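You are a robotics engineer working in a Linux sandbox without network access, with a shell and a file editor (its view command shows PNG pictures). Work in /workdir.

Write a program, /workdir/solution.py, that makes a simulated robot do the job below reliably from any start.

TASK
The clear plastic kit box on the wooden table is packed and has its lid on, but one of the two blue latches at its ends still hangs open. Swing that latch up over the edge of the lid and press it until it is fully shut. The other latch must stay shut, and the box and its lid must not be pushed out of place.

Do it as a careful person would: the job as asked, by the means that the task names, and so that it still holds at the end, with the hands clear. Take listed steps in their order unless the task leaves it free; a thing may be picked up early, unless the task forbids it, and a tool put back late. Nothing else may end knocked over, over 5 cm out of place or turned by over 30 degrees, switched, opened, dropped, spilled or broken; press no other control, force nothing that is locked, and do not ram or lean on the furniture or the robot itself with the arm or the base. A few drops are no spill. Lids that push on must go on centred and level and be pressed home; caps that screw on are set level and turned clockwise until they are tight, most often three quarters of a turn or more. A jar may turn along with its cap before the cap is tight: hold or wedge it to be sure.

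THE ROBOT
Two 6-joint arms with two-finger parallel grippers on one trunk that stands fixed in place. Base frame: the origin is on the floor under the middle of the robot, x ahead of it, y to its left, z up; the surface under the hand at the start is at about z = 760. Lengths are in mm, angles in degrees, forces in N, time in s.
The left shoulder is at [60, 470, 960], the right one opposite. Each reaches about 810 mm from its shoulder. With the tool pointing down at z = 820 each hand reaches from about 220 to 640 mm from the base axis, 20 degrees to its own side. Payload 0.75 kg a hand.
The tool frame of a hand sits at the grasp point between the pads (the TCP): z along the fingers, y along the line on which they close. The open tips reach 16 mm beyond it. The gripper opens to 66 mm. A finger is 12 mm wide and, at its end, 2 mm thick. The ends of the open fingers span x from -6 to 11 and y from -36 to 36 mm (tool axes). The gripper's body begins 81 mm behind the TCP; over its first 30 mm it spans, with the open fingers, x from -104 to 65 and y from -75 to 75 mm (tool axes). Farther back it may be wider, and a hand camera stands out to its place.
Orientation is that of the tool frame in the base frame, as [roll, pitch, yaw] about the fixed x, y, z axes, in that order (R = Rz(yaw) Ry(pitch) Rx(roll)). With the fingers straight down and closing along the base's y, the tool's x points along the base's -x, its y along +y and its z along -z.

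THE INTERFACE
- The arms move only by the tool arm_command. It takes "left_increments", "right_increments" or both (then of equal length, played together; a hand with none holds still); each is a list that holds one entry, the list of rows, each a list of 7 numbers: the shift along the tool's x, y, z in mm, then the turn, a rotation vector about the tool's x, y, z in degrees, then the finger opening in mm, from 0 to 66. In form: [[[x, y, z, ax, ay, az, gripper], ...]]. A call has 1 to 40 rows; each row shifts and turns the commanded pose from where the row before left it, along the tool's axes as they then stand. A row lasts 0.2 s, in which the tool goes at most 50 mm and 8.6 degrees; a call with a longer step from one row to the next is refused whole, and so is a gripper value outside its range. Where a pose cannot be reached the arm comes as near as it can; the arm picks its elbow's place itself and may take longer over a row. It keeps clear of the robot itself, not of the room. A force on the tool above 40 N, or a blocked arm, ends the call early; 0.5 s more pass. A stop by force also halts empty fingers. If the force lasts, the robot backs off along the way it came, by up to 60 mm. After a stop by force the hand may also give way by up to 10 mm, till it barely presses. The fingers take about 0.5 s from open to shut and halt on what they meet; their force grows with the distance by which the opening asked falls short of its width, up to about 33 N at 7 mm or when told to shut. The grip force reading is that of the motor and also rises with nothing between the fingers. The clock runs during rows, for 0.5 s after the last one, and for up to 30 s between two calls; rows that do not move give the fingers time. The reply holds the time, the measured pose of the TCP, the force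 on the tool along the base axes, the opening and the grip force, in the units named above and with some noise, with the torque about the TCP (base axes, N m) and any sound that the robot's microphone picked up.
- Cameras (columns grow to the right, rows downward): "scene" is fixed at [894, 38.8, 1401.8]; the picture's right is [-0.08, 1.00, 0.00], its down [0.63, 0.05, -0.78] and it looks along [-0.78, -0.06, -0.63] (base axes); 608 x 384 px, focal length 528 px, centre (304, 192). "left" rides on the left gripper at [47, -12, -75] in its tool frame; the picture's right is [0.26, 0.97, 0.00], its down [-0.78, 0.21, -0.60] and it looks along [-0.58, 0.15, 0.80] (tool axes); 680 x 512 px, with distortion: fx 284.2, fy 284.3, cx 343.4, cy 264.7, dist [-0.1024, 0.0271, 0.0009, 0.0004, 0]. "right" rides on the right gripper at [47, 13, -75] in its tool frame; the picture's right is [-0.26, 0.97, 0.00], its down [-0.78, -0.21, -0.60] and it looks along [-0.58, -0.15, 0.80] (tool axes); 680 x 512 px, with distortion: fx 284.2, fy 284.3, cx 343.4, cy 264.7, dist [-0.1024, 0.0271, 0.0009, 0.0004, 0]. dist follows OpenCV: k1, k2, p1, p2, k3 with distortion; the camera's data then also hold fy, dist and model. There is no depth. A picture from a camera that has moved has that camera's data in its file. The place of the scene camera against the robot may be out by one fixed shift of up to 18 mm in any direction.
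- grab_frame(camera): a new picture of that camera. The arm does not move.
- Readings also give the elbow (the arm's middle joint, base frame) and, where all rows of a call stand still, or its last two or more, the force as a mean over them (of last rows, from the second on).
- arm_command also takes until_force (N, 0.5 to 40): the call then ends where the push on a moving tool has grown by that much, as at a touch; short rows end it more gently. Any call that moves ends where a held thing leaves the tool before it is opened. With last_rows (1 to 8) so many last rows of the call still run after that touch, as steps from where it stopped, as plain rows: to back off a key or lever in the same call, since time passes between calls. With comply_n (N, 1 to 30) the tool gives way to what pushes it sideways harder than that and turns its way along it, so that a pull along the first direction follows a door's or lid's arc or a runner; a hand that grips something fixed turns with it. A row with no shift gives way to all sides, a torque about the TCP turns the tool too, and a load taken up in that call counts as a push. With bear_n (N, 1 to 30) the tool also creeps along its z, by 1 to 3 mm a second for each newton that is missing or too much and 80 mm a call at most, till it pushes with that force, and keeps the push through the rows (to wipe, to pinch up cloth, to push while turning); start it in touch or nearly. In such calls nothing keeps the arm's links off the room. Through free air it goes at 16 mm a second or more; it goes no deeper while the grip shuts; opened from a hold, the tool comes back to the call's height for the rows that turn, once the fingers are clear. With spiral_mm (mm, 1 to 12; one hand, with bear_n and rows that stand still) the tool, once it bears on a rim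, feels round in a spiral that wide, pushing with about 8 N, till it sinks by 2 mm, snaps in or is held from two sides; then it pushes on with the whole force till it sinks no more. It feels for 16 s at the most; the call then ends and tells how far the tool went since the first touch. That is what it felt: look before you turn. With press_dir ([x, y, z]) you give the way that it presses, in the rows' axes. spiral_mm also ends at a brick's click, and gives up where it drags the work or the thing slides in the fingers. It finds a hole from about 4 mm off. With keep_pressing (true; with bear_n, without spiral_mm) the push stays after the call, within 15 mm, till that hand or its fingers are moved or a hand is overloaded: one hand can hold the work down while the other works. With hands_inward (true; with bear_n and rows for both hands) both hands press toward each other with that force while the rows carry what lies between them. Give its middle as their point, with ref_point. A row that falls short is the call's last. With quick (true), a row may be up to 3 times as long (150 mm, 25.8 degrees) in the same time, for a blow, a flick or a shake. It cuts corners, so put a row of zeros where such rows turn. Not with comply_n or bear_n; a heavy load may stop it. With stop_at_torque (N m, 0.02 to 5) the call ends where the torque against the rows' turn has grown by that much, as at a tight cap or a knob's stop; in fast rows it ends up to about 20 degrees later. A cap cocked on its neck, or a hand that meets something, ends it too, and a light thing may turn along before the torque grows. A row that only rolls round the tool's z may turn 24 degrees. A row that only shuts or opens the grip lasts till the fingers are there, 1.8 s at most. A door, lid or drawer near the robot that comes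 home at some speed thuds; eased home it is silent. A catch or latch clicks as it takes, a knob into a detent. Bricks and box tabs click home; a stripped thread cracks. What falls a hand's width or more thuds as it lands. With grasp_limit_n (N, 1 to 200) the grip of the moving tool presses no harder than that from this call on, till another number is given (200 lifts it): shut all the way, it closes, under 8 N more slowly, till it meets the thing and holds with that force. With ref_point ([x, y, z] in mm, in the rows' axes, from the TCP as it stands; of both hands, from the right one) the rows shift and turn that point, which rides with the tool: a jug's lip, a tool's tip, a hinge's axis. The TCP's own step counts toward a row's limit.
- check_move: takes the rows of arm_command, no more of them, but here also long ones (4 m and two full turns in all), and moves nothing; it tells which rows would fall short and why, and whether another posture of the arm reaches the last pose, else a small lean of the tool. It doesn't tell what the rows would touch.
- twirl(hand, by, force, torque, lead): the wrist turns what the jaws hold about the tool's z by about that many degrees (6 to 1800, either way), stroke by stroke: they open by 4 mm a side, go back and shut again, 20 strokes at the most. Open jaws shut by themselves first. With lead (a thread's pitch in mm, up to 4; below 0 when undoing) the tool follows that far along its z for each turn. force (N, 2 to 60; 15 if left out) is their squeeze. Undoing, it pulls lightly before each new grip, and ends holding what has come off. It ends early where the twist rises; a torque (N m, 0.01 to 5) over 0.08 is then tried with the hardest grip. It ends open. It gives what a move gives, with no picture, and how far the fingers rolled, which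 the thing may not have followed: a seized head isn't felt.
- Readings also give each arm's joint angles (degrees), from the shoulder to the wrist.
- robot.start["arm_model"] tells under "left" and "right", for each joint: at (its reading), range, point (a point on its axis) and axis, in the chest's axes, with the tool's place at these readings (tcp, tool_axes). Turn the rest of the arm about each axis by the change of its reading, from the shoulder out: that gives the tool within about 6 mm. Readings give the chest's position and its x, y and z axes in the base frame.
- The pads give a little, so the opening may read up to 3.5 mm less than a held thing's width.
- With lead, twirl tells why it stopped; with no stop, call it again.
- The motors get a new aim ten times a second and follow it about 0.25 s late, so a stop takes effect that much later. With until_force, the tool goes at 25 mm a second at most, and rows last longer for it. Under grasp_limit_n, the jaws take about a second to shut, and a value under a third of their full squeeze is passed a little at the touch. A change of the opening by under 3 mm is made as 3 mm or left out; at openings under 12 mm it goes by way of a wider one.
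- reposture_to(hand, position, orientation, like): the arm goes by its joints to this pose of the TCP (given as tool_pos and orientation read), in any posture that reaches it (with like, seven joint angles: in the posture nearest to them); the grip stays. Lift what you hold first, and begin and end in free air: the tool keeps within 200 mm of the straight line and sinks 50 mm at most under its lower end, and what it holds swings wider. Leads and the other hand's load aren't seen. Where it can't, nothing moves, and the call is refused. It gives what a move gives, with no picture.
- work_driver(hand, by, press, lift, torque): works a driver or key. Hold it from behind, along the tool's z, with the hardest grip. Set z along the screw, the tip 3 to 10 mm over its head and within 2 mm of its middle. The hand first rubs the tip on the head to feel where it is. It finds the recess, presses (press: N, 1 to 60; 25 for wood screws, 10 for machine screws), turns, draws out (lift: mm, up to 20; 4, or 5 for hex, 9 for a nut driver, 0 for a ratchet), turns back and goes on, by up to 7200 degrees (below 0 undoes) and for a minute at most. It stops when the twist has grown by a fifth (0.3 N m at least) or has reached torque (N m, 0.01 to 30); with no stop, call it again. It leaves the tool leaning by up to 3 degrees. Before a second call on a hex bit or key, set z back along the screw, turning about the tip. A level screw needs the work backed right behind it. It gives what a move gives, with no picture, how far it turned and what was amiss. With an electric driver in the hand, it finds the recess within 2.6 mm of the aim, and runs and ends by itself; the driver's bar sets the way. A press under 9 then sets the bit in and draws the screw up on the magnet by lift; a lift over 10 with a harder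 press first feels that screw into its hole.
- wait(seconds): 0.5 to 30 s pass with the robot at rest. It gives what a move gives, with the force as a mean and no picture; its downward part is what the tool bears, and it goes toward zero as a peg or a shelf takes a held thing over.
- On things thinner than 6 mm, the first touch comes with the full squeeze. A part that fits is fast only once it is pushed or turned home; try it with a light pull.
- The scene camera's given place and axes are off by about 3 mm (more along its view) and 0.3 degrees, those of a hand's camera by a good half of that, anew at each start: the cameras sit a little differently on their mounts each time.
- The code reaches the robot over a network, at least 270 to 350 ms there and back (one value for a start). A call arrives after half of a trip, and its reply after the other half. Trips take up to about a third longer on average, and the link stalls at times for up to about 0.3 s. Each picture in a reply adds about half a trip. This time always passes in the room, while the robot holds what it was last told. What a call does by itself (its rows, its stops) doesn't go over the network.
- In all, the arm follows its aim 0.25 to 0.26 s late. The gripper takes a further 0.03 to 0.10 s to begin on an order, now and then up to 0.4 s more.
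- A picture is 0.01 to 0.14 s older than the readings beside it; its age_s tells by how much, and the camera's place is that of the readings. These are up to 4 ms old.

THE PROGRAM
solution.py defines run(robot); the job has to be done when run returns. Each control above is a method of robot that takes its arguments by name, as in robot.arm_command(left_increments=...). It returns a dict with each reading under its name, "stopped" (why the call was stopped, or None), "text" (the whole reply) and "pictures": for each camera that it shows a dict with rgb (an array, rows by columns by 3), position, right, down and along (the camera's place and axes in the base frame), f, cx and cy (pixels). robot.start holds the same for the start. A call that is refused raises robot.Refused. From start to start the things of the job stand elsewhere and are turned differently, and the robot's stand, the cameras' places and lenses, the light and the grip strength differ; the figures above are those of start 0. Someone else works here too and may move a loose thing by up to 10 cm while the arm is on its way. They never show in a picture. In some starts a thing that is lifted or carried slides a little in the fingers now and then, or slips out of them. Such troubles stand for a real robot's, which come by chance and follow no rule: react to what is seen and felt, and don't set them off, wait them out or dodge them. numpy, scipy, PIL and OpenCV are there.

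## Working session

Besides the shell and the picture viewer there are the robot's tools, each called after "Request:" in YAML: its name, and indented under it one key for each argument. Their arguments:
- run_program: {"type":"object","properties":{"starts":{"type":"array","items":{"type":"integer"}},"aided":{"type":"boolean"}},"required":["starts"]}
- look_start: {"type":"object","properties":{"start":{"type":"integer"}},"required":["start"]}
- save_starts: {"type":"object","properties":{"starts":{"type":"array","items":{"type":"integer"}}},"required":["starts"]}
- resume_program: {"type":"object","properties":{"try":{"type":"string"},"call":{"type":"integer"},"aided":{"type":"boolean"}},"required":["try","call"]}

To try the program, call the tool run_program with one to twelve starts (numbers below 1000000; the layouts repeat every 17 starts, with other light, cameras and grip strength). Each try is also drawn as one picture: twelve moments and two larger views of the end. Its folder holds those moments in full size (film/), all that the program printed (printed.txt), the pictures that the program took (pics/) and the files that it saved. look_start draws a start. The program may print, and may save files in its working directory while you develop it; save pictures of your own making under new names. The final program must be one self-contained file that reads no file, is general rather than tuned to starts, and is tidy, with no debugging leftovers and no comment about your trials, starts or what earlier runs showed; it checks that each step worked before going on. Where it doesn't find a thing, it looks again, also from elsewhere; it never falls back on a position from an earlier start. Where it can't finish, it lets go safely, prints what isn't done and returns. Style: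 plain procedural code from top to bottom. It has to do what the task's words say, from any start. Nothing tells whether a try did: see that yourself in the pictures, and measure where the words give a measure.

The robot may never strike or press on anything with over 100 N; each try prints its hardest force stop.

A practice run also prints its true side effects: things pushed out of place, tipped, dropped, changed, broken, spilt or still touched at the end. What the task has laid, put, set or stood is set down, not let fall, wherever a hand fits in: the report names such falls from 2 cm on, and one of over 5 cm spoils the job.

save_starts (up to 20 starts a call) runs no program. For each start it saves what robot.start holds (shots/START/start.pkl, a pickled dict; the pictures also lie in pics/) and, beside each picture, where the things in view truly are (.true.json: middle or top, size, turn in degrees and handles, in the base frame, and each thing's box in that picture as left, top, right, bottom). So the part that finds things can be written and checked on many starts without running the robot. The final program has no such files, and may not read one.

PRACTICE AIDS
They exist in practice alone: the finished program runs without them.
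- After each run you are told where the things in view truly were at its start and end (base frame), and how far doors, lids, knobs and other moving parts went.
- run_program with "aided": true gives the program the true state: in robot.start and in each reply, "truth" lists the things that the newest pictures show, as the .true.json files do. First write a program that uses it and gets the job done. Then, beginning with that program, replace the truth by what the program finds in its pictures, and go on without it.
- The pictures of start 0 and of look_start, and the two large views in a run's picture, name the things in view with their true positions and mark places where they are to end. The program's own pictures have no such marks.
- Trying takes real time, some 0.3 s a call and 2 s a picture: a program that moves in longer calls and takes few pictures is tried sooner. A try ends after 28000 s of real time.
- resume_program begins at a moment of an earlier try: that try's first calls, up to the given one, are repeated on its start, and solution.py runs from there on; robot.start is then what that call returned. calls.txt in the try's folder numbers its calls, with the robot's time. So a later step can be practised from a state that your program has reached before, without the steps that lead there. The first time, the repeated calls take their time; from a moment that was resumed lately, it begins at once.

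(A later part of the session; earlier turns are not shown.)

Request:
run_program:
  starts: [0,3,9,12]
  aided: true

```text
start 0: the program ran to its end; ended at 115 s after 62 calls; force stops 0; side effects: none; picture: runs/010_start0/film.png
truly, at the start (base frame, mm): table box left latch middle [520.0, -27.0, 879.0], turned to 148.0 degrees (shut 0.0, open 150.0); table box carry handle middle [507.0, -200.0, 927.0], turned to -0.0 degrees (shut 0.0, open 92.0); box lid middle [520.0, -200.0, 916.0], turned -90.0 degrees; storage box middle [520.0, -200.0, 840.0], turned -90.0 degrees; hand weight middle [520.0, -200.0, 798.0], turned -90.0 degrees; table box right latch middle [520.0, -370.0, 918.0], turned to -0.0 degrees (shut 0.0, open 150.0)
truly, at the end (base frame, mm): table box left latch middle [519.0, -29.0, 918.0], turned to -0.0 degrees (shut 0.0, open 150.0); table box right latch middle [520.0, -369.0, 918.0], turned to -0.0 degrees (shut 0.0, open 150.0); table box carry handle middle [506.0, -199.0, 927.0], turned to -0.0 degrees (shut 0.0, open 92.0); box lid middle [520.0, -198.0, 916.0], turned -90.0 degrees; storage box middle [519.0, -199.0, 840.0], turned -90.0 degrees; hand weight middle [519.0, -199.0, 798.0], turned -90.0 degrees
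truly, parts that move: table box left latch turns from 0 (shut) to 150 (open) degrees: 148 at the start, -0 to 148.2 on the way, -0 at the end; table box carry handle turns from 0 (shut) to 92 (open) degrees: -0 at the start, -0 to -0 on the way, -0 at the end; table box right latch turns from 0 (shut) to 150 (open) degrees: -0 at the start, -0 to -0 on the way, -0 at the end
ang 24 ov 0.92 0.51 n277 | true 24.3 [520.0, -33.0, 898.0] F [ 20. -11. -14.] 
 81.4 R push3   tip [ -0.4 -23.7 -41.3] pin [ 514.9 -367.9  895.7] [0.5 3.2] yaw 4.4 ang 3  | true -0.0 [520.0, -365.0, 898.0] F [-2. -3. -1.] 
 82.6 L push4   tip [-1.8 15.7 14.9] pin [522.  -31.9 896.1] [0.8 1.5] yaw 0.1 ang 24  | true 22.0 [520.0, -33.0, 898.0] F [-18.  14.   2.] 
 83.8 R push3   tip [ -0.3 -23.7 -41.3] pin [ 514.9 -367.9  895.7] [0.5 3.2] yaw 4.4 ang 3  | true -0.0 [520.0, -365.0, 898.0] F [-1. -2. -2.] 
 85.0 L push6   tip [-1.6 15.5 15.1] pin [522.  -31.9 896.1] [0.8 1.5] yaw 0.1 ang 24  | true 21.5 [520.0, -33.0, 898.0] F [-5. 10. -1.] 
 86.3 R push4   tip [ -0.4 -23.5 -41.3] pin [ 514.9 -367.9  895.7] [0.5 3.2] yaw 4.4 ang 3  | true -0.0 [520.0, -365.0, 898.0] F [ 3. -6. -2.] 
 87.5 L push8   tip [-1.7 15.  15.6] pin [522.  -31.9 896.1] [0.8 1.5] yaw 0.1 ang 24  | true 20.3 [520.0, -33.0, 898.0] F [-10.  13.   2.] 
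 88.7 R push6   tip [ -0.5 -23.7 -41.3] pin [ 514.9 -367.9  895.7] [0.5 3.2] yaw 4.4 ang 3  | true -0.0 [520.0, -365.0, 898.0] F [ 15. -10.  -3.] 
 89.9 L push10  tip [-1.7 14.5 16. ] pin [522.  -31.9 896.1] [0.8 1.5] yaw 0.1 ang 24  | true 18.1 [520.0, -33.0, 898.0] F [-21.  22.   2.] 
 91.2 R push8   tip [ -0.4 -23.6 -41.4] pin [ 514.9 -367.9  895.7] [0.5 3.2] yaw 4.4 ang 3  | true -0.0 [520.0, -365.0, 898.0] F [  0. -10.  -4.] 
   >> ['heard: click']
 92.4 L push12  tip [-5.9  8.9 17.4] pin [522.  -31.9 896.1] [0.8 1.5] yaw 0.1 ang 24  | true -0.0 [519.0, -33.0, 898.0] F [-13.  16.   2.] 
 93.6 L push6   tip [-5.9  9.  17.4] pin [522.  -31.9 896.1] [0.8 1.5] yaw 0.1 ang 24  | true -0.0 [519.0, -33.0, 898.0] F [12. -1. -5.] 
 94.8 R push4   tip [ -0.3 -23.4 -41.3] pin [ 514.9 -367.9  895.7] [0.5 3.2] yaw 4.4 ang 3  | true -0.0 [520.0, -365.0, 898.0] F [ 7. -7. -3.] 
 96.0 L push0   tip [-5.9  9.4 17.4] pin [522.  -31.9 896.1] [0.8 1.5] yaw 0.1 ang 24  | true -0.0 [519.0, -33.0, 898.0] F [13. -6. -4.] 
 97.2 R push0   tip [ -0.3 -23.4 -41.3] pin [ 514.9 -367.9  895.7] [0.5 3.2] yaw 4.4 ang 3  | true -0.0 [520.0, -365.0, 898.0] F [ 5. -2. -3.] 
108.8 R survey  tip [12.5 76.4 93.7] pin [ 513.9 -366.   898.2] [0.6 3.4] yaw 3.2 ang -1 ov 0.95 0.92 n411 | true -0.0 [520.0, -365.0, 898.0] F [21. -6.  3.] [-4.  -1.   1.5]
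114.2 L survey  tip [-10.9  74.2  91.2] pin [516.7 -33.5 899.9] [1.3 2.7] yaw -0.6 ang -0 ov 0.95 0.88 n424 | true -0.0 [519.0, -33.0, 898.0] F [-26.  17.  -8.] [-2.   2.   3.5]
Done: both latches are shut and the hands are clear.

start 3: the program ran to its end; ended at 118 s after 62 calls; force stops 0; side effects: none; picture: runs/010_start3/film.png
truly, at the start (base frame, mm): table box left latch middle [470.0, -27.0, 879.0], turned to 148.0 degrees (shut 0.0, open 150.0); table box carry handle middle [457.0, -200.0, 927.0], turned to -0.0 degrees (shut 0.0, open 92.0); box lid middle [470.0, -200.0, 916.0], turned -90.0 degrees; storage box middle [470.0, -200.0, 840.0], turned -90.0 degrees; table box right latch middle [470.0, -370.0, 918.0], turned to -0.0 degrees (shut 0.0, open 150.0); hand weight middle [470.0, -200.0, 798.0], turned -90.0 degrees
truly, at the end (base frame, mm): table box left latch middle [469.0, -28.0, 918.0], turned to -0.0 degrees (shut 0.0, open 150.0); table box right latch middle [470.0, -367.0, 918.0], turned to -0.0 degrees (shut 0.0, open 150.0); table box carry handle middle [456.0, -197.0, 927.0], turned to -0.0 degrees (shut 0.0, open 92.0); box lid middle [470.0, -197.0, 916.0], turned -90.0 degrees; storage box middle [470.0, -198.0, 840.0], turned -90.0 degrees; hand weight middle [470.0, -197.0, 798.0], turned -90.0 degrees
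truly, parts that move: table box left latch turns from 0 (shut) to 150 (open) degrees: 148 at the start, -0 to 148.2 on the way, -0 at the end; table box carry handle turns from 0 (shut) to 92 (open) degrees: -0 at the start, -0 to -0 on the way, -0 at the end; table box right latch turns from 0 (shut) to 150 (open) degrees: -0 at the start, -0 to -0 on the way, -0 at the end
4  | true 20.9 [470.0, -32.0, 898.0] F [-17.  15.   4.] 
 82.8 R push3   tip [ -1.3 -25.1 -41.9] pin [ 481.4 -378.7  906.8] [-3.6  1.3] yaw -0.4 ang -1  | true -0.0 [470.0, -364.0, 898.0] F [-1. -3. -2.] 
 84.1 L push6   tip [-1.2 15.4 16.9] pin [471.7 -31.9 898.3] [0.6 0.1] yaw -0.3 ang 24  | true 19.8 [470.0, -32.0, 898.0] F [-18.  16.   4.] 
 85.4 R push4   tip [ -1.3 -25.  -41.9] pin [ 481.4 -378.7  906.8] [-3.6  1.3] yaw -0.4 ang -1  | true -0.0 [470.0, -364.0, 898.0] F [ 7. -6. -3.] 
 86.6 L push8   tip [-1.3 15.  17.3] pin [471.7 -31.9 898.3] [0.6 0.1] yaw -0.3 ang 24  | true 19.2 [470.0, -32.0, 898.0] F [-7. 13.  1.] 
 87.9 R push6   tip [ -1.3 -25.  -41.9] pin [ 481.4 -378.7  906.8] [-3.6  1.3] yaw -0.4 ang -1  | true -0.0 [470.0, -364.0, 898.0] F [-0. -7. -2.] 
 89.3 L push10  tip [-1.2 14.7 17.4] pin [471.7 -31.9 898.3] [0.6 0.1] yaw -0.3 ang 24  | true 18.2 [470.0, -32.0, 898.0] F [-1. 13.  0.] 
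 90.7 R push8   tip [ -1.1 -24.9 -41.9] pin [ 481.4 -378.7  906.8] [-3.6  1.3] yaw -0.4 ang -1  | true -0.0 [470.0, -364.0, 898.0] F [  5. -11.  -3.] 
 92.0 L push12  tip [-1.1 14.4 17.5] pin [471.7 -31.9 898.3] [0.6 0.1] yaw -0.3 ang 24  | true 17.4 [470.0, -32.0, 898.0] F [-8. 19.  2.] 
 93.3 R push10  tip [ -1.2 -24.9 -41.9] pin [ 481.4 -378.7  906.8] [-3.6  1.3] yaw -0.4 ang -1  | true -0.0 [470.0, -364.0, 898.0] F [  1. -11.  -2.] 
   >> ['heard: click']
 94.6 L push14  tip [-4.3  9.9 19.7] pin [471.7 -31.9 898.3] [0.6 0.1] yaw -0.3 ang 24  | true -0.0 [469.0, -32.0, 898.0] F [-15.  20.   4.] 
 95.9 L push7   tip [-4.3  9.9 19.6] pin [471.7 -31.9 898.3] [0.6 0.1] yaw -0.3 ang 24  | true -0.0 [469.0, -32.0, 898.0] F [ 2.  5. -2.] 
 97.2 R push5   tip [ -0.9 -25.6 -42.1] pin [ 481.4 -378.7  906.8] [-3.6  1.3] yaw -0.4 ang -1  | true -0.0 [470.0, -364.0, 898.0] F [ 5. -7. -3.] 
 98.5 L push0   tip [-4.2 10.2 19.5] pin [471.7 -31.9 898.3] [0.6 0.1] yaw -0.3 ang 24  | true -0.0 [469.0, -32.0, 898.0] F [ 6. -3. -3.] 
 99.8 R push0   tip [ -1.  -25.6 -42.1] pin [ 481.4 -378.7  906.8] [-3.6  1.3] yaw -0.4 ang -1  | true -0.0 [470.0, -364.0, 898.0] F [-2. -0. -1.] 
112.1 R survey  tip [ 7.9 85.  95.2] pin [ 474.4 -368.3  907.7] [-3.5  1.5] yaw -0.7 ang -1 ov 0.94 0.92 n406 | true -0.0 [470.0, -364.0, 898.0] F [ 2. -1. -7.] [0. 1. 2.]
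117.7 L survey  tip [-9.4 72.4 91. ] pin [466.6 -31.1 900.5] [0.7 1.5] yaw 0.5 ang -1 ov 0.94 0.88 n408 | true -0.0 [469.0, -32.0, 898.0] F [-20.  15.  -6.] [ 2.   1.  -2.5]
Done: both latches are shut and the hands are clear.

start 9: the program ran to its end; ended at 192 s after 100 calls; force stops 0; side effects: box was pushed out of place; picture: runs/010_start9/film.png
truly, at the start (base frame, mm): table box left latch middle [470.0, 23.0, 879.0], turned to 148.0 degrees (shut 0.0, open 150.0); table box carry handle middle [457.0, -150.0, 927.0], turned to -0.0 degrees (shut 0.0, open 92.0); box lid middle [470.0, -150.0, 916.0], turned -90.0 degrees; storage box middle [470.0, -150.0, 840.0], turned -90.0 degrees; hand weight middle [470.0, -150.0, 798.0], turned -90.0 degrees; table box right latch middle [470.0, -320.0, 918.0], turned to -0.0 degrees (shut 0.0, open 150.0)
truly, at the end (base frame, mm): table box left latch middle [468.0, 71.0, 918.0], turned to -0.0 degrees (shut 0.0, open 150.0); table box right latch middle [473.0, -268.0, 918.0], turned to -0.0 degrees (shut 0.0, open 150.0); table box carry handle middle [457.0, -99.0, 927.0], turned to -0.0 degrees (shut 0.0, open 92.0); box lid middle [470.0, -98.0, 916.0], turned -89.0 degrees; storage box middle [470.0, -99.0, 840.0], turned -89.0 degrees; hand weight middle [470.0, -98.0, 798.0], turned -89.0 degrees
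truly, parts that move: table box left latch turns from 0 (shut) to 150 (open) degrees: 148 at the start, -0 to 148.2 on the way, -0 at the end; table box carry handle turns from 0 (shut) to 92 (open) degrees: -0 at the start, -0 to -0 on the way, -0 at the end; table box right latch turns from 0 (shut) to 150 (open) degrees: -0 at the start, -0 to -0 on the way, -0 at the end
3 ov 0.94 0.42 n292 | true 25.1 [468.0, 67.0, 898.0] F [ 13.  -5. -13.] 
157.4 R push3   tip [ -5.9 -26.  -39.4] pin [ 474.5 -276.1  898.2] [-0.4 -2.3] yaw -2.0 ang 4  | true -0.0 [473.0, -265.0, 898.0] F [ 2. -4. -3.] 
158.8 L push4   tip [-1.6 16.1 16. ] pin [490.7  83.1 907.4] [4.3 2.5] yaw 4.4 ang 23  | true 25.0 [468.0, 67.0, 898.0] F [-7.  6.  1.] 
160.1 R push3   tip [ -5.9 -26.  -39.4] pin [ 474.5 -276.1  898.2] [-0.4 -2.3] yaw -2.0 ang 4  | true -0.0 [473.0, -265.0, 898.0] F [ 1. -4. -4.] 
161.4 L push6   tip [-2.  14.8 16.9] pin [490.7  83.1 907.4] [4.3 2.5] yaw 4.4 ang 23  | true 21.7 [468.0, 67.0, 898.0] F [-11.  11.   4.] 
162.7 R push4   tip [ -6.  -26.  -39.4] pin [ 474.5 -276.1  898.2] [-0.4 -2.3] yaw -2.0 ang 4  | true -0.0 [473.0, -265.0, 898.0] F [ 0. -6. -4.] 
163.9 L push8   tip [-2.  14.4 17.1] pin [490.7  83.1 907.4] [4.3 2.5] yaw 4.4 ang 23  | true 20.5 [468.0, 67.0, 898.0] F [-11.  14.   3.] 
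165.2 R push6   tip [ -6.  -26.  -39.4] pin [ 474.5 -276.1  898.2] [-0.4 -2.3] yaw -2.0 ang 4  | true -0.0 [473.0, -265.0, 898.0] F [-5. -8. -4.] 
166.5 L push10  tip [-1.8 13.9 17.7] pin [490.7  83.1 907.4] [4.3 2.5] yaw 4.4 ang 23  | true 18.6 [468.0, 67.0, 898.0] F [-12.  15.   3.] 
167.8 R push8   tip [ -6.1 -25.9 -39.4] pin [ 474.5 -276.1  898.2] [-0.4 -2.3] yaw -2.0 ang 4  | true -0.0 [473.0, -265.0, 898.0] F [  5. -10.  -4.] 
   >> ['heard: click']
169.2 L push12  tip [-4.7  8.5 19.8] pin [490.7  83.1 907.4] [4.3 2.5] yaw 4.4 ang 23  | true -0.0 [468.0, 67.0, 898.0] F [-9. 11.  4.] 
170.5 L push6   tip [-4.7  8.6 19.7] pin [490.7  83.1 907.4] [4.3 2.5] yaw 4.4 ang 23  | true -0.0 [468.0, 67.0, 898.0] F [ 4.  4. -3.] 
171.8 R push4   tip [ -6.  -26.1 -39.4] pin [ 474.5 -276.1  898.2] [-0.4 -2.3] yaw -2.0 ang 4  | true -0.0 [473.0, -265.0, 898.0] F [-5. -5. -1.] 
173.1 L push0   tip [-4.5  8.8 19.6] pin [490.7  83.1 907.4] [4.3 2.5] yaw 4.4 ang 23  | true -0.0 [468.0, 67.0, 898.0] F [ 3.  0. -2.] 
174.5 R push0   tip [ -6.1 -26.1 -39.4] pin [ 474.5 -276.1  898.2] [-0.4 -2.3] yaw -2.0 ang 4  | true -0.0 [473.0, -265.0, 898.0] F [ 4. -3. -3.] 
186.4 R survey  tip [15.1 80.5 89.8] pin [ 477.3 -270.   904.1] [-0.5 -0.8] yaw -2.8 ang -3 ov 0.95 0.93 n384 | true -0.0 [473.0, -265.0, 898.0] F [ 1. -2. -8.] [ 1.5 -1.  -0.5]
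191.8 L survey  tip [ 2.9 83.  91.3] pin [470.1  73.3 910. ] [3.8 1.9] yaw 0.9 ang -2 ov 0.95 0.87 n426 | true -0.0 [468.0, 67.0, 898.0] F [-14.   6.  -4.] [ 2.   2.  -0.5]
Done: both latches are shut and the hands are clear.

start 12: the program ran to its end; ended at 115 s after 58 calls; force stops 0; side effects: none; picture: runs/010_start12/film.png
truly, at the start (base frame, mm): table box left latch middle [470.0, -27.0, 879.0], turned to 148.0 degrees (shut 0.0, open 150.0); table box carry handle middle [457.0, -200.0, 927.0], turned to -0.0 degrees (shut 0.0, open 92.0); box lid middle [470.0, -200.0, 916.0], turned -90.0 degrees; storage box middle [470.0, -200.0, 840.0], turned -90.0 degrees; hand weight middle [470.0, -200.0, 798.0], turned -90.0 degrees; table box right latch middle [470.0, -370.0, 918.0], turned to -0.0 degrees (shut 0.0, open 150.0)
truly, at the end (base frame, mm): table box left latch middle [469.0, -28.0, 918.0], turned to -0.0 degrees (shut 0.0, open 150.0); table box right latch middle [471.0, -368.0, 918.0], turned to -0.0 degrees (shut 0.0, open 150.0); table box carry handle middle [457.0, -198.0, 927.0], turned to -0.0 degrees (shut 0.0, open 92.0); box lid middle [470.0, -198.0, 916.0], turned -90.0 degrees; storage box middle [470.0, -198.0, 840.0], turned -90.0 degrees; hand weight middle [470.0, -198.0, 798.0], turned -90.0 degrees
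truly, parts that move: table box left latch turns from 0 (shut) to 150 (open) degrees: 148 at the start, -0 to 148.2 on the way, -0 at the end; table box carry handle turns from 0 (shut) to 92 (open) degrees: -0 at the start, -0 to -0 on the way, -0 at the end; table box right latch turns from 0 (shut) to 150 (open) degrees: -0 at the start, -0 to -0 on the way, -0 at the end
 8.] 
 73.2 L look    tip [  1.2  15.4 -17.2] pin [476.4 -30.5 902.3] [-0.5 -0.6] yaw 1.6 ang 96 ov 0.95 0.00 n243 | true 98.0 [470.0, -33.0, 898.0] F [ 12.  -9. -11.] 
 79.6 L look    tip [ 2.2 18.5 16.2] pin [474.8 -30.3 903.5] [-0.7 -0.4] yaw -0.4 ang 28 ov 0.96 0.38 n273 | true 26.8 [470.0, -32.0, 898.0] F [ 16. -10. -10.] 
 82.2 R push3   tip [ -1.  -22.9 -41.6] pin [ 482.3 -376.8  900.7] [-3.   0.3] yaw -2.2 ang -1  | true -0.0 [470.0, -364.0, 898.0] F [-9. -1. -0.] 
 83.6 L push4   tip [-1.2 16.9 18.6] pin [474.8 -30.3 903.5] [-0.7 -0.4] yaw -0.4 ang 28  | true 21.4 [469.0, -32.0, 898.0] F [-16.  12.   6.] 
 84.8 R push3   tip [ -1.2 -23.2 -41.3] pin [ 482.3 -376.8  900.7] [-3.   0.3] yaw -2.2 ang -1  | true -0.0 [471.0, -364.0, 898.0] F [-8. -2. -2.] 
 86.2 L push6   tip [-1.2 16.7 18.6] pin [474.8 -30.3 903.5] [-0.7 -0.4] yaw -0.4 ang 28  | true 20.9 [469.0, -32.0, 898.0] F [-11.  13.   4.] 
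 87.5 R push4   tip [ -1.3 -23.1 -41.2] pin [ 482.3 -376.8  900.7] [-3.   0.3] yaw -2.2 ang -1  | true -0.0 [471.0, -364.0, 898.0] F [ 6. -6. -4.] 
 88.8 L push8   tip [-1.4 15.6 19.6] pin [474.8 -30.3 903.5] [-0.7 -0.4] yaw -0.4 ang 28  | true 18.0 [469.0, -32.0, 898.0] F [-16.  18.   3.] 
 90.1 R push6   tip [ -1.2 -23.1 -41.2] pin [ 482.3 -376.8  900.7] [-3.   0.3] yaw -2.2 ang -1  | true -0.0 [471.0, -364.0, 898.0] F [ 5. -8. -4.] 
   >> ['heard: click']
 91.4 L push10  tip [-4.8 11.  20.9] pin [474.8 -30.3 903.5] [-0.7 -0.4] yaw -0.4 ang 28  | true -0.0 [469.0, -32.0, 898.0] F [-11.   8.   3.] 
 92.8 L push5   tip [-6.8  8.8 20.7] pin [474.8 -30.3 903.5] [-0.7 -0.4] yaw -0.4 ang 28  | true -0.0 [469.0, -32.0, 898.0] F [-1.  2. -2.] 
 94.1 R push3   tip [ -1.4 -23.  -41.1] pin [ 482.3 -376.8  900.7] [-3.   0.3] yaw -2.2 ang -1  | true -0.0 [471.0, -364.0, 898.0] F [-2. -2. -2.] 
 95.4 L push0   tip [-6.6  9.5 21.2] pin [474.8 -30.3 903.5] [-0.7 -0.4] yaw -0.4 ang 28  | true -0.0 [469.0, -32.0, 898.0] F [ 1. -3. -2.] 
 96.7 R push0   tip [ -1.5 -23.  -41. ] pin [ 482.3 -376.8  900.7] [-3.   0.3] yaw -2.2 ang -1  | true -0.0 [471.0, -364.0, 898.0] F [-4. -0. -2.] 
108.9 R survey  tip [ 8.8 82.9 92.4] pin [ 477.6 -368.4  904.9] [-2.9  1.2] yaw -2.3 ang -0 ov 0.94 0.87 n412 | true -0.0 [471.0, -364.0, 898.0] F [ 2. -2. -7.] [-3. -1.  0.]
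114.5 L survey  tip [-7.5 72.3 99.1] pin [467.3 -29.3 897.9] [-0.3 -0.8] yaw 0.3 ang -0 ov 0.94 0.90 n415 | true -0.0 [469.0, -32.0, 898.0] F [-19.  15.  -7.] [1.  0.5 1. ]
Done: both latches are shut and the hands are clear.
```

```bash
cd /workdir; ls; ls runs; cat dev/main.py
```

```text
dev
pics
runs
shots
solution.py
start0
summ.py
002_start4
003_start4
004_start14
004_start3
005_start4
006_start4
008_start4
009_start0
009_start12
009_start3
009_start9
010_start0
010_start12
010_start3
010_start9
"""Shut the open latch of the kit box.

The blue latches and carry handle are found by laying a model of them on the pictures. One hand
braces the box at its shut end; a fingertip of the other swings the latch up and presses it home.
Units are mm, degrees and N.
"""
from itertools import permutations, product

import cv2
import numpy as np
from scipy.ndimage import map_coordinates
from scipy.optimize import least_squares
from scipy.spatial.transform import Rotation

# An "end" of the box is a frame with its origin in the middle of that end's latch pin, x along
# the pin, y outward and z up. It also holds the angle of its latch (0 is shut) and the side
# toward which the carry handle lies.
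PIN_TO_PIN = 332.0
PIN_HEIGHT = 898.0
HANGING = 150.0
AT_CATCH = 25.0
SHUT = 12.0

# Places of the lower fingertip in that frame (out, up), and tilts of the hand (downward is positive).
HOVER = (70.0, 95.0)
CLEAR = 80.0
NEAR = 45.0
SWING = np.array([(-5, -40), (-5, -33), (-2, -29), (2, -27), (6, -24), (10, -20), (13, -15), (15, -8),
                  (16, 0), (17, 8), (17, 19)], float)
HALF_WAY = -15.0
PRESS_LEVEL = 21.0
BRACE_LEVEL = -45.0
HOVER_TILT = 45.0
WORK_TILT = -12.0
BRACE_TILT = 15.0
MOST_FORCE = 30

# The six moving joints: by how much a command has to lead each of them (falling, rising) before
# it follows, and their stiffness in N m per degree.
JOINTS = [0, 1, 3, 4, 5, 6]
SLACK = np.array([[-0.27, -1.8, -0.48, -0.2, -0.07, -0.68], [0.07, 0.45, 0.48, 0.2, 0.37, -0.12]])
STIFFNESS = np.array([2.8, 3.0, 2.8, 1.5, 1.5, 1.5])

# The outline of an open finger's end as the hand's camera sees it, in the tool frame.
OPEN = 66.0
FINGER_OUTLINE = np.array([(-3.5, 33, 2), (-1, 33, 16), (9, 33, 16), (10, 43.3, 4)])

LOOKOUTS = [(300.0, 140.0, 1100.0), (380.0, 320.0, 1100.0), (260.0, 230.0, 1130.0)]
ATTEMPTS = 5


class Trouble(Exception):
    """A step did not work out."""


# ---------------------------------------------------------------- the model
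def turn(vector):
    return Rotation.from_rotvec(vector, degrees=True).as_matrix()


def turn_vector(matrix):
    return Rotation.from_matrix(matrix).as_rotvec(degrees=True)


def facing(outward):
    """The level axes of an end that faces this way."""
    return turn([0, 0, np.degrees(np.arctan2(-outward[0], outward[1]))])


def block(xs, ys, zs):
    return np.array(list(product(xs, ys, zs)), float)


def latch_parts(angle):
    """Pin, plate, hook and thumb tab of a latch, each as the corners of a convex body."""
    ring = np.radians(np.arange(0, 360, 30))
    pin = np.array([[x, 2.9 * np.cos(a), 2.9 * np.sin(a)] for x in (-42, 42) for a in ring])
    parts = [pin, block((-37.7, 37.7), (5.1, 7.1), (-1.8, 29.8)), block((-33.4, 33.4), (-9.4, 7.1), (26.9, 30.1)),
             block((-21, 21), (5.1, 14.3), (24.8, 29.6))]
    swing = turn([-angle, 0, 0])
    return [part @ swing.T for part in parts]


def handle_parts(side):
    """The bar and the two arms of the carry handle."""
    parts = [block((-31.2, -16.4), (-54.3, 54.3), (26.5, 31.7)), block((-31.2, 23.3), (-54.3, -41.7), (26.5, 31.7)),
             block((-31.2, 23.3), (41.7, 54.3), (26.5, 31.7))]
    return [part * [side, 1, 1] - [0, PIN_TO_PIN / 2, 0] for part in parts]


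def blue_parts(end, with_handle):
    return latch_parts(end["angle"]) + (handle_parts(end["side"]) if with_handle else [])


def other_end(end):
    return dict(pin=end["pin"] - PIN_TO_PIN * end["axes"][:, 1], axes=end["axes"] @ turn([0, 0, 180]),
                angle=0.0, side=-end["side"])


def nudged(end, change):
    """The end after a shift, a turn and a swing of its latch."""
    return dict(end, pin=end["pin"] + end["axes"] @ change[:3], axes=end["axes"] @ turn(change[3:6]),
                angle=end["angle"] + change[6])


# ---------------------------------------------------------------- pictures
def lens(pic):
    matrix = np.array([[pic["f"], 0, pic["cx"]], [0, pic.get("fy", pic["f"]), pic["cy"]], [0, 0, 1.0]])
    return matrix, np.array(pic.get("dist", np.zeros(5)), float)


def project(pic, points):
    """Pixels of points that are given in the camera's axes."""
    return cv2.projectPoints(points, np.zeros(3), np.zeros(3), *lens(pic))[0][:, 0]


def analyse(pic):
    """Add to a picture its blueness, the area that the dark robot hides, and the outlines of its blue patches."""
    smooth = cv2.GaussianBlur(pic["rgb"].astype(np.float32), (0, 0), 0.8)
    cool = 0.3 * smooth[..., 1] + 0.7 * smooth[..., 2]
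    blue = (cool - smooth[..., 0]) / (cool + smooth[..., 0] + 20)
    dark = ((smooth.max(2) < 90) & (blue < 0.12)).astype(np.uint8)
    _, labels, stats, _ = cv2.connectedComponentsWithStats(cv2.morphologyEx(dark, cv2.MORPH_OPEN, np.ones((7, 7))))
    hidden = ((labels > 0) & (stats[labels, cv2.CC_STAT_AREA] > 4000)).astype(np.uint8)
    hidden = cv2.dilate(hidden, np.ones((9, 9))) > 0
    hidden[:3] = hidden[-3:] = hidden[:, :3] = hidden[:, -3:] = True

    fine = cv2.resize(blue, None, fx=3, fy=3, interpolation=cv2.INTER_LINEAR)
    contours = cv2.findContours((fine > 0.2).astype(np.uint8), cv2.RETR_EXTERNAL, cv2.CHAIN_APPROX_NONE)[0]
    patches = []
    for contour in sorted(contours, key=cv2.contourArea, reverse=True):
        if len(contour) > 60:
            points = contour[::4]
            patches.append(dict(outline=cv2.undistortPoints((points + 0.5) / 3 - 0.5, *lens(pic))[:, 0],
                                cut=hidden[points[:, 0, 1] // 3, points[:, 0, 0] // 3]))
    edge = np.concatenate([patch["outline"][~patch["cut"]] for patch in patches] + [np.zeros((0, 2))])
    axes = Rotation.from_matrix(np.c_[pic["right"], pic["down"], pic["along"]]).as_matrix()
    return dict(pic, blue=blue, shade=np.log(smooth.mean(2) + 10), hidden=hidden, patches=patches, edge=edge,
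                axes=axes, position=np.array(pic["position"], float))


def take_picture(robot, camera):
    return analyse(robot.grab_frame(camera=camera)["pictures"][camera])


def mount_error(pic, pose):
    """How far a hand's camera sits from its given place (tool axes), told by the open fingers; None if unsure."""
    shifts = block(*[np.arange(-7, 7.1, 0.5)] * 3)
    to_camera = pose[1].T @ pic["axes"]
    contrast = []
    for side in (-1, 1):
        corners = FINGER_OUTLINE * [1, side, 1]
        for first, last in zip(corners, corners[1:]):
            points = np.linspace(first, last, 10)[1:-1] @ to_camera + (pose[0] - pic["position"]) @ pic["axes"]
            pixels = project(pic, points)
            slopes = np.array([project(pic, points - axis) - pixels for axis in to_camera])
            along = (pixels[-1] - pixels[0]) / np.linalg.norm(pixels[-1] - pixels[0])
            places = pixels + np.tensordot(shifts, slopes, 1)
            outer, inner = (map_coordinates(pic["shade"], (places + way * side * along[::-1] * [1, -1]).T[::-1], order=1)
                            for way in (1, -1))
            contrast.append(np.tanh((outer - inner) / 0.5).mean(0))
    contrast = np.mean(contrast, 0)
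    return shifts[contrast.argmax()] if contrast.max() > 0.5 else None


# ---------------------------------------------------------------- laying the model on a picture
def flatten(pic, end, points):
    """Where points of the model fall on the plane one unit in front of the camera."""
    seen = (points @ end["axes"].T + end["pin"] - pic["position"]) @ pic["axes"]
    return seen[:, :2] / np.maximum(seen[:, 2:], 5.0)


def hull(flat):
    return flat[cv2.convexHull((flat * 1000).astype(np.float32), returnPoints=False)[:, 0]]


def outside(pic, end, points, part):
    """How many pixels the picture points lie outside a part of the model (below 0: inside)."""
    corners = hull(flatten(pic, end, part))
    sides = np.roll(corners, -1, 0) - corners
    normals = np.c_[sides[:, 1], -sides[:, 0]] / (np.linalg.norm(sides, axis=1)[:, None] + 1e-12)
    return (points @ normals.T - (corners * normals).sum(1)).max(1) * pic["f"]


def misfit(pic, end, points, with_handle):
    """How many pixels outline points lie off the model's outline; blur draws the blue in by a little."""
    return np.min([outside(pic, end, points, part) for part in blue_parts(end, with_handle)], 0) + 0.6


def support(pic, end, with_handle):
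    """About how many of the picture's outline points lie on the model's outline."""
    return np.exp(-0.5 * misfit(pic, end, pic["edge"], with_handle) ** 2).sum()


def overlap(pic, end, parts):
    """How well those parts cover the blue in the picture, from 0 to 1."""
    mask = np.zeros(pic["blue"].shape, np.uint8)
    for part in parts:
        corners = hull(flatten(pic, end, part))
        if np.abs(corners).max() < 2.5:
            rim = np.linspace(corners, np.roll(corners, -1, 0), 4, endpoint=False, axis=1).reshape(-1, 2)
            cv2.fillPoly(mask, [np.round(8 * project(pic, np.c_[rim, np.ones(len(rim))])).astype(np.int32)], 1, shift=3)
    near = (cv2.dilate(mask, np.ones((11, 11))) > 0) & ~pic["hidden"]
    mask, blue = (mask > 0) & near, (pic["blue"] > 0.18) & near
    return (mask & blue).sum() / max((mask | blue).sum(), 60)


def trusted_edge(pic, end):
    """Outline points, less those at the pin's brackets and at a face that mirrors the table."""
    points = pic["edge"]
    for xs in ((38.5, 44), (-44, -38.5)):
        points = points[outside(pic, end, points, block(xs, (-4, 4), (-4, 4))) > 0]
    swing = turn([-end["angle"], 0, 0])
    face = block((-38, 38), (-9.4, 14.3), (30.1,)) @ swing.T
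    view = (pic["position"] - end["pin"]) @ end["axes"] - face.mean(0)
    if end["angle"] > 90 and view @ swing[:, 2] > -0.05 * np.linalg.norm(view):
        points = points[outside(pic, end, points, face) > 2.5]
    return points


def rough_fit(pic, end, patches, spread):
    """Match the extents of a patch to the latch, and of a second one to the handle; gives a cost and the end.

    spread tells how unsure the guess is in shift, turn and swing.
    """
    ring = np.radians(np.arange(0, 360, 30))
    ways = np.array([np.cos(ring), np.sin(ring)]) * pic["f"]
    seen = np.array([(patch["outline"] @ ways).max(0) for patch in patches])
    cut = np.array([patch["cut"][(patch["outline"] @ ways).argmax(0)] for patch in patches])

    def errors(change):
        moved = nudged(end, change)
        bodies = [latch_parts(moved["angle"]), handle_parts(end["side"])][:len(patches)]
        excess = np.array([(flatten(pic, moved, np.concatenate(parts)) @ ways).max(0) for parts in bodies]) - seen
        return np.r_[np.where(cut & (excess > 0), excess / 30, excess / 3).ravel(), change / spread]

    result = least_squares(errors, np.zeros(7), loss="soft_l1", x_scale=spread, max_nfev=25, ftol=1e-3)
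    return result.cost, nudged(end, result.x)


def fine_fit(pic, end, mm, degrees, with_handle):
    """Draw the model's outline onto the blue outline, heeding ever nearer points only."""
    spread = np.array([mm] * 3 + [degrees] * 3 + [15.0])
    change = np.zeros(7)
    for reach in (15, 8, 4):
        points = trusted_edge(pic, nudged(end, change))
        points = points[np.abs(misfit(pic, nudged(end, change), points, with_handle)) < reach]
        if len(points) < 20:
            break
        for _ in range(6):
            errors = misfit(pic, nudged(end, change), points, with_handle)
            slopes = np.array([misfit(pic, nudged(end, change + step), points, with_handle) - errors
                               for step in 0.05 * np.eye(7)]).T / 0.05
            weights = 0.1 / ((reach / 5) ** 2 + errors ** 2)
            step = -np.linalg.solve(slopes.T @ (weights[:, None] * slopes) + np.diag(spread ** -2),
                                    slopes.T @ (weights * errors) + change / spread ** 2)
            change += step
            if np.abs(step).max() < 0.05:
                break
    return nudged(end, change)


def at_lid_level(pic, patch):
    """Where the line of sight through a patch meets the level of the lid."""
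    ray = pic["axes"] @ np.r_[patch["outline"].mean(0), 1]
    return pic["position"] + ray * (PIN_HEIGHT + 15 - pic["position"][2]) / min(ray[2], -0.01)


def search(pic, degrees, outward=None):
    """Find an end of the box by trying each pair of blue patches as its latch and the handle.

    degrees tells how far the camera may be tilted from its reading; outward picks one of the two ends.
    """
    pairings = []
    for latch, handle in permutations(pic["patches"][:7], 2):
        pin, middle = at_lid_level(pic, latch), at_lid_level(pic, handle)
        way = pin - middle
        if not 80 < np.linalg.norm(way) < 400 or np.linalg.norm(middle[:2]) > 1100:
            continue
        if outward is not None and way @ outward < 0.5 * np.linalg.norm(way):
            continue
        for side in (1, -1):
            ends = [dict(pin=pin - [0, 0, 15], axes=facing(way), angle=angle, side=side)
                    for angle in (0.0, AT_CATCH, 70.0, 110.0, HANGING)]
            pairings.append([rough_fit(pic, end, [latch, handle], [200, 200, 20, degrees, degrees, 30, 5])
                             for end in ends])
    pairings.sort(key=lambda guesses: min(cost for cost, _ in guesses))
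    found = []
    for _, end in sum(pairings[:3], []):
        end = fine_fit(pic, end, 15, degrees, True)
        shares = overlap(pic, end, latch_parts(end["angle"])), overlap(pic, end, handle_parts(end["side"]))
        upright = abs(end["pin"][2] - PIN_HEIGHT) < 70 and end["axes"][2, 2] > 0.96
        if upright and min(shares) > 0.4 and sum(shares) > 1.15 and -15 < end["angle"] < HANGING + 25:
            found.append(end)
    return max(found, key=lambda end: support(pic, end, True), default=None)


def refit(pic, end, mm, angles):
    """Find the latch within about so many mm of a known end, and near one of these angles."""
    found = []
    for angle in angles:
        guess = dict(end, angle=angle)
        rough = [rough_fit(pic, guess, [patch], [mm] * 3 + [0.1] * 4) for patch in pic["patches"][:3]]
        for guess in [guess] + [guess for _, guess in sorted(rough, key=lambda guess: guess[0])[:1]]:
            guess = fine_fit(pic, guess, mm, 1.5, False)
            near = np.linalg.norm(guess["pin"] - end["pin"]) < 3 * mm
            if near and overlap(pic, guess, latch_parts(guess["angle"])) > 0.6:
                found.append(guess)
    return max(found, key=lambda guess: support(pic, guess, False), default=None)


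# ---------------------------------------------------------------- moving
def new_arm(robot, hand, readings):
    """The state of an arm. skew turns its tool's axes as read into the true ones; end is in its own readings."""
    arm = dict(robot=robot, hand=hand, sign=1 if hand == "left" else -1, readings=readings, grip=OPEN,
               slack=SLACK.copy(), rising=np.ones(6, int), skew=np.eye(3), mount=np.zeros(3), end=None,
               tilt=HOVER_TILT)
    arm["command"] = arm["goal"] = measured(arm)
    return arm


def measured(arm):
    """The tool's pose as it was last read."""
    axes = Rotation.from_euler("xyz", arm["readings"][arm["hand"] + "_orientation"], degrees=True).as_matrix()
    return np.array(arm["readings"][arm["hand"] + "_tool_pos"], float), axes


def kinematics(arm, joints):
    """Tool position, tool axes and Jacobian (per degree) at the given joint angles."""
    chain = arm["robot"].start["arm_model"][arm["hand"]]
    rotation, shift, hinges = np.eye(3), np.array(arm["readings"]["chest position"], float), []
    for angle, i in zip(joints, JOINTS):
        axis, point = np.array(chain["axis"][i]), np.array(chain["point"][i])
        hinges.append((rotation @ axis, rotation @ point + shift))
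        swing = turn(axis / np.linalg.norm(axis) * (angle - chain["at"][i]))
        shift = shift + rotation @ (point - swing @ point)
        rotation = rotation @ swing
    position = rotation @ chain["tcp"] + shift
    jacobian = np.array([np.r_[np.radians(np.cross(axis, position - point)), axis] for axis, point in hinges]).T
    return position, rotation @ Rotation.from_matrix(np.transpose(chain["tool_axes"])).as_matrix(), jacobian


def joints_for(arm, pose, joints=None):
    """Joint angles for a tool pose, near the given ones or else near the present ones."""
    if joints is None:
        joints = np.array(arm["readings"][arm["hand"] + "_joint angles"])[JOINTS]
    for _ in range(8):
        position, axes, jacobian = kinematics(arm, joints)
        error = np.r_[pose[0] - position, turn_vector(pose[1] @ axes.T)]
        joints = joints + np.linalg.solve(jacobian.T @ jacobian + 1e-3 * np.eye(6), jacobian.T @ error)
    return joints


def joints_behind(arm, pose):
    """By how much each joint falls short of a pose."""
    return joints_for(arm, pose) - joints_for(arm, measured(arm))


def led(arm, pose, joints, lead):
    """The pose that lies ahead of the given one by so many degrees in each joint."""
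    offset = kinematics(arm, joints)[2] @ lead
    return pose[0] + offset[:3], turn(offset[3:]) @ pose[1]


def between(start, stop, mm, degrees):
    """Poses on the straight way from start to stop, in steps no longer than mm and degrees."""
    shift, twist = stop[0] - start[0], turn_vector(start[1].T @ stop[1])
    count = int(max(1, np.ceil(np.linalg.norm(shift) / mm), np.ceil(np.linalg.norm(twist) / degrees)))
    return [(start[0] + shift * k / count, start[1] @ turn(twist * k / count)) for k in range(1, count + 1)]


def send(arm, poses):
    """Command these poses one after the other and rest at the last; gives the text of the replies."""
    rows, command, text = [], arm["command"], ""
    for pose in poses + poses[-1:]:
        for position, axes in between(command, pose, 45, 8):
            shift, twist = command[1].T @ (position - command[0]), turn_vector(command[1].T @ axes)
            rows.append([*shift.tolist(), *twist.tolist(), arm["grip"]])
            command = position, axes
    for first in range(0, len(rows), 40):
        reply = arm["robot"].arm_command(**{arm["hand"] + "_increments": [rows[first:first + 40]]})
        arm["readings"].update(reply)
        text += reply["text"]
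        if reply["stopped"] or "short" in reply["text"]:
            arm["command"] = arm["goal"] = measured(arm)
            raise Trouble("the %s arm did not get there: %s" % (arm["hand"], reply["stopped"] or "out of reach"))
    arm["command"] = command
    return text


def follow(arm, waypoints, mm):
    """Go on from the last goal through tool poses, leading each joint by as much as friction holds it back."""
    joints, commands = joints_for(arm, arm["goal"]), []
    for waypoint in waypoints:
        for pose in between(arm["goal"], waypoint, mm, 6):
            before, joints = joints, joints_for(arm, pose, joints)
            arm["rising"] = np.where(np.abs(joints - before) > 0.02, joints > before, arm["rising"]).astype(int)
            commands.append(led(arm, pose, joints, arm["slack"][arm["rising"], range(6)]))
        arm["goal"] = waypoint
    send(arm, commands)


def go(arm, pose, mm=25.0, within=10.0):
    """Move to a pose through free air, and correct the joints' slack by the error that is left."""
    for _ in range(5):
        arm["goal"] = measured(arm)
        follow(arm, [pose], mm)
        if mm <= 5:
            arm["slack"][arm["rising"], range(6)] += np.clip(0.7 * joints_behind(arm, pose), -0.4, 0.4)
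        miss = np.linalg.norm(pose[0] - measured(arm)[0])
        if miss < within:
            return
        mm = min(mm, 5.0)
    if miss > within + 3:
        raise Trouble("the %s hand stays %.0f mm off its goal" % (arm["hand"], miss))


def learn_slack(arm):
    """Rock all joints a little each way, to learn by how much a command has to lead them here."""
    pose = measured(arm)
    joints = joints_for(arm, pose)
    for rising in (0, 1):
        send(arm, between(arm["command"], led(arm, pose, joints, arm["slack"][rising] + 2 * rising - 1), 5, 1))
        arm["slack"][rising] = joints_behind(arm, arm["command"])
    arm["rising"] = np.ones(6, int)


def tip_offset(arm):
    """The middle of the lower finger's end, on its pad's side, in the tool frame."""
    return np.array([4.0, arm["sign"] * arm["grip"] / 2, 16.0])


def tool_pose(arm, out, up, across=0.0):
    """The tool pose that faces the box's end, fingers one over the other, with the lower tip at that place.

    across counts toward the hand's camera.
    """
    end, tilt = arm["end"], np.radians(arm["tilt"])
    x, z = np.array([-arm["sign"], 0, 0]), np.array([0, -np.cos(tilt), -np.sin(tilt)])
    axes = end["axes"] @ np.c_[x, np.cross(z, x), z]
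    return end["pin"] + end["axes"] @ (across * x + [0, out, up]) - axes @ tip_offset(arm), arm["skew"].T @ axes


def tip_place(arm):
    """How far out from the pin, and how far over it, the lower fingertip is."""
    position, axes = measured(arm)
    return ((position + arm["skew"] @ axes @ tip_offset(arm) - arm["end"]["pin"]) @ arm["end"]["axes"])[1:]


def push(arm, pose, force, advancing=False):
    """Let the fingertip push toward the box with about that force when the tool is at the pose."""
    joints = joints_for(arm, pose)
    jacobian = kinematics(arm, joints)[2]
    inward = -arm["end"]["axes"][:, 1]
    torque = np.degrees(jacobian[:3].T @ inward) + jacobian[3:].T @ np.cross(pose[1] @ tip_offset(arm), inward)
    lead = arm["slack"].mean(0)
    if advancing:
        rising = joints_for(arm, (pose[0] + inward, pose[1]), joints) > joints
        lead = 0.3 * lead + 0.7 * arm["slack"][rising.astype(int), range(6)]
    return send(arm, [led(arm, pose, joints, lead + force * torque / 1000 / STIFFNESS)])


# ---------------------------------------------------------------- looking with a hand
def hand_picture(arm, calibrate=False):
    """A picture of the hand's camera, with the camera put where it truly is against the fingers."""
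    pic, (position, axes) = take_picture(arm["robot"], arm["hand"]), measured(arm)
    mount = mount_error(pic, (position, axes)) if calibrate else None
    if mount is not None:
        arm["mount"] = mount
    return dict(pic, axes=arm["skew"] @ pic["axes"],
                position=position + arm["skew"] @ (pic["position"] + axes @ arm["mount"] - position))


def adopt(arm, end):
    """Take over an end as the hand saw it. The box stands level, so any tilt of it is truly the hand's."""
    level, position = facing(end["axes"][:, 1]), measured(arm)[0]
    twist = level @ end["axes"].T
    arm["skew"] = twist @ arm["skew"]
    arm["end"] = dict(end, pin=position + twist @ (end["pin"] - position), axes=level)


def look(arm, mm, angles):
    """Look where the hand's latch is now and at which angle; it is expected within the given range of angles."""
    end = refit(hand_picture(arm), arm["end"], mm, np.arange(angles[0], angles[1] + 1, 15))
    if end is None:
        raise Trouble("the latch is not where the %s hand expects it" % arm["hand"])
    adopt(arm, end)
    return end["angle"]


# ---------------------------------------------------------------- the steps
def find_box(robot, arms):
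    """Search with all cameras, from further lookouts if need be, and give each hand the end on its side."""
    for lookout in [None] + LOOKOUTS:
        if lookout:
            for arm in arms[::-1]:
                arm["end"], arm["grip"] = None, OPEN
                go(arm, (np.multiply(lookout, [1, arm["sign"], 1]), turn([0, 180, 0])), within=20)
        for camera, degrees in (("scene", 0.5), ("right", 4), ("left", 4)):
            end = search(take_picture(robot, camera), degrees)
            if end:
                end.update(pin=np.r_[end["pin"][:2], PIN_HEIGHT], axes=facing(end["axes"][:, 1]))
                for arm in arms:
                    arm["end"] = end if arm["sign"] * end["axes"][1, 1] > 0 else other_end(end)
                arms.sort(key=lambda arm: -abs(arm["end"]["pin"][1]))
                return
    raise Trouble("the box is not to be seen")


def survey(arm):
    """From above its end of the box, find that end and its latch's angle as this hand sees them."""
    arm["tilt"], arm["grip"] = HOVER_TILT, OPEN
    for across in (15, 60, -25):
        go(arm, tool_pose(arm, *HOVER, across), within=15)
        end = search(hand_picture(arm, calibrate=True), 4, arm["end"]["axes"][:, 1])
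        if end:
            adopt(arm, end)
            return
    raise Trouble("the %s hand does not see its end of the box" % arm["hand"])


def come_down(arm, tilt, up):
    """Bring the hand down beside the box, still well clear of it, and look at the latch from there."""
    arm["tilt"] = tilt
    go(arm, tool_pose(arm, CLEAR + 10, 55))
    go(arm, tool_pose(arm, CLEAR, up))
    angle = arm["end"]["angle"]
    look(arm, 15, (max(angle - 30, 0), min(angle + 45, HANGING + 10)))
    learn_slack(arm)


def brace(arm):
    """Set the shut fingers against the box's wall, under the shut latch."""
    come_down(arm, BRACE_TILT, -5)
    arm["grip"] = 0.0
    go(arm, tool_pose(arm, NEAR, BRACE_LEVEL), 15, within=4)
    go(arm, tool_pose(arm, -2, BRACE_LEVEL), 5, within=2)
    for out in range(-6, -36, -2):
        follow(arm, [tool_pose(arm, out, BRACE_LEVEL)], 2)
        if tip_place(arm)[0] - out > 3:
            return
    raise Trouble("the bracing hand did not meet the box's wall")


def swing_up(arm):
    """Put the lower fingertip under the latch and lift it round until it lies against its catch."""
    come_down(arm, WORK_TILT, -20)
    angle = arm["end"]["angle"]
    level = SWING[0, 1] if angle > 110 else min(latch_parts(angle)[3][:, 2].min() - 8, 8)
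    go(arm, tool_pose(arm, NEAR, level), 5, within=2)
    angle = look(arm, 5, (angle - 15, angle + 15))
    entry = np.interp(level, SWING[:, 1], SWING[:, 0])
    go(arm, tool_pose(arm, entry, level), 5, within=2)
    look(arm, 3, (angle - 15, angle + 15))
    go(arm, tool_pose(arm, entry, level + 5), 2, within=1.5)
    way = SWING[SWING[:, 1] > level + 5]
    if way[0, 1] < HALF_WAY:
        follow(arm, [tool_pose(arm, out, up) for out, up in way if up <= HALF_WAY], 2)
        if look(arm, 3, (75, HANGING)) > 125:
            raise Trouble("the latch did not come along with the finger")
    follow(arm, [tool_pose(arm, out, up) for out, up in way if up > HALF_WAY], 2)
    if look(arm, 3, (AT_CATCH - 15, AT_CATCH + 45)) > AT_CATCH + 20:
        raise Trouble("the latch did not come up to the lid")


def press_home(worker, bracer):
    """Press under the latch's tab with growing force, against the other hand, until the latch clicks."""
    rest, start = measured(bracer), tip_place(worker)[0]
    for force in range(4, MOST_FORCE + 1, 2):
        heard = push(bracer, rest, max(force - 4, 3))
        if "click" not in heard:
            heard = push(worker, tool_pose(worker, tip_place(worker)[0], PRESS_LEVEL), force, advancing=True)
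        if "click" in heard or start - tip_place(worker)[0] > 16:
            break
    for share in (0.5, 0):
        push(worker, measured(worker), share * force)
        push(bracer, rest, share * max(force - 4, 3))


def withdraw(arm):
    """Take a hand that is beside the box straight out from it, and then up."""
    if arm["end"] is None or tip_place(arm)[1] > HOVER[1] - 30:
        return
    out, up = tip_place(arm)
    go(arm, tool_pose(arm, max(out, HOVER[0]), up - 3), 10)
    go(arm, tool_pose(arm, max(out, HOVER[0]), HOVER[1]), within=20)


def run(robot):
    readings = dict(robot.start)
    arms = [new_arm(robot, hand, readings) for hand in ("left", "right")]
    lost = True
    for attempt in range(ATTEMPTS + 1):
        try:
            if lost:
                find_box(robot, arms)
            for arm in arms:
                survey(arm)
            bracer, worker = sorted(arms, key=lambda arm: arm["end"]["angle"])
            if worker["end"]["angle"] < SHUT:
                print("Done: both latches are shut and the hands are clear.")
                return
            if attempt == ATTEMPTS:
                break
            brace(bracer)
            swing_up(worker)
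            press_home(worker, bracer)
            lost = False
        except (Trouble, robot.Refused) as trouble:
            print("Trouble:", trouble)
            lost = True
        for arm in arms[::-1]:
            try:
                withdraw(arm)
            except (Trouble, robot.Refused) as trouble:
                print("Trouble:", trouble)
    print("Not done: the latch was not seen to be shut.")
```

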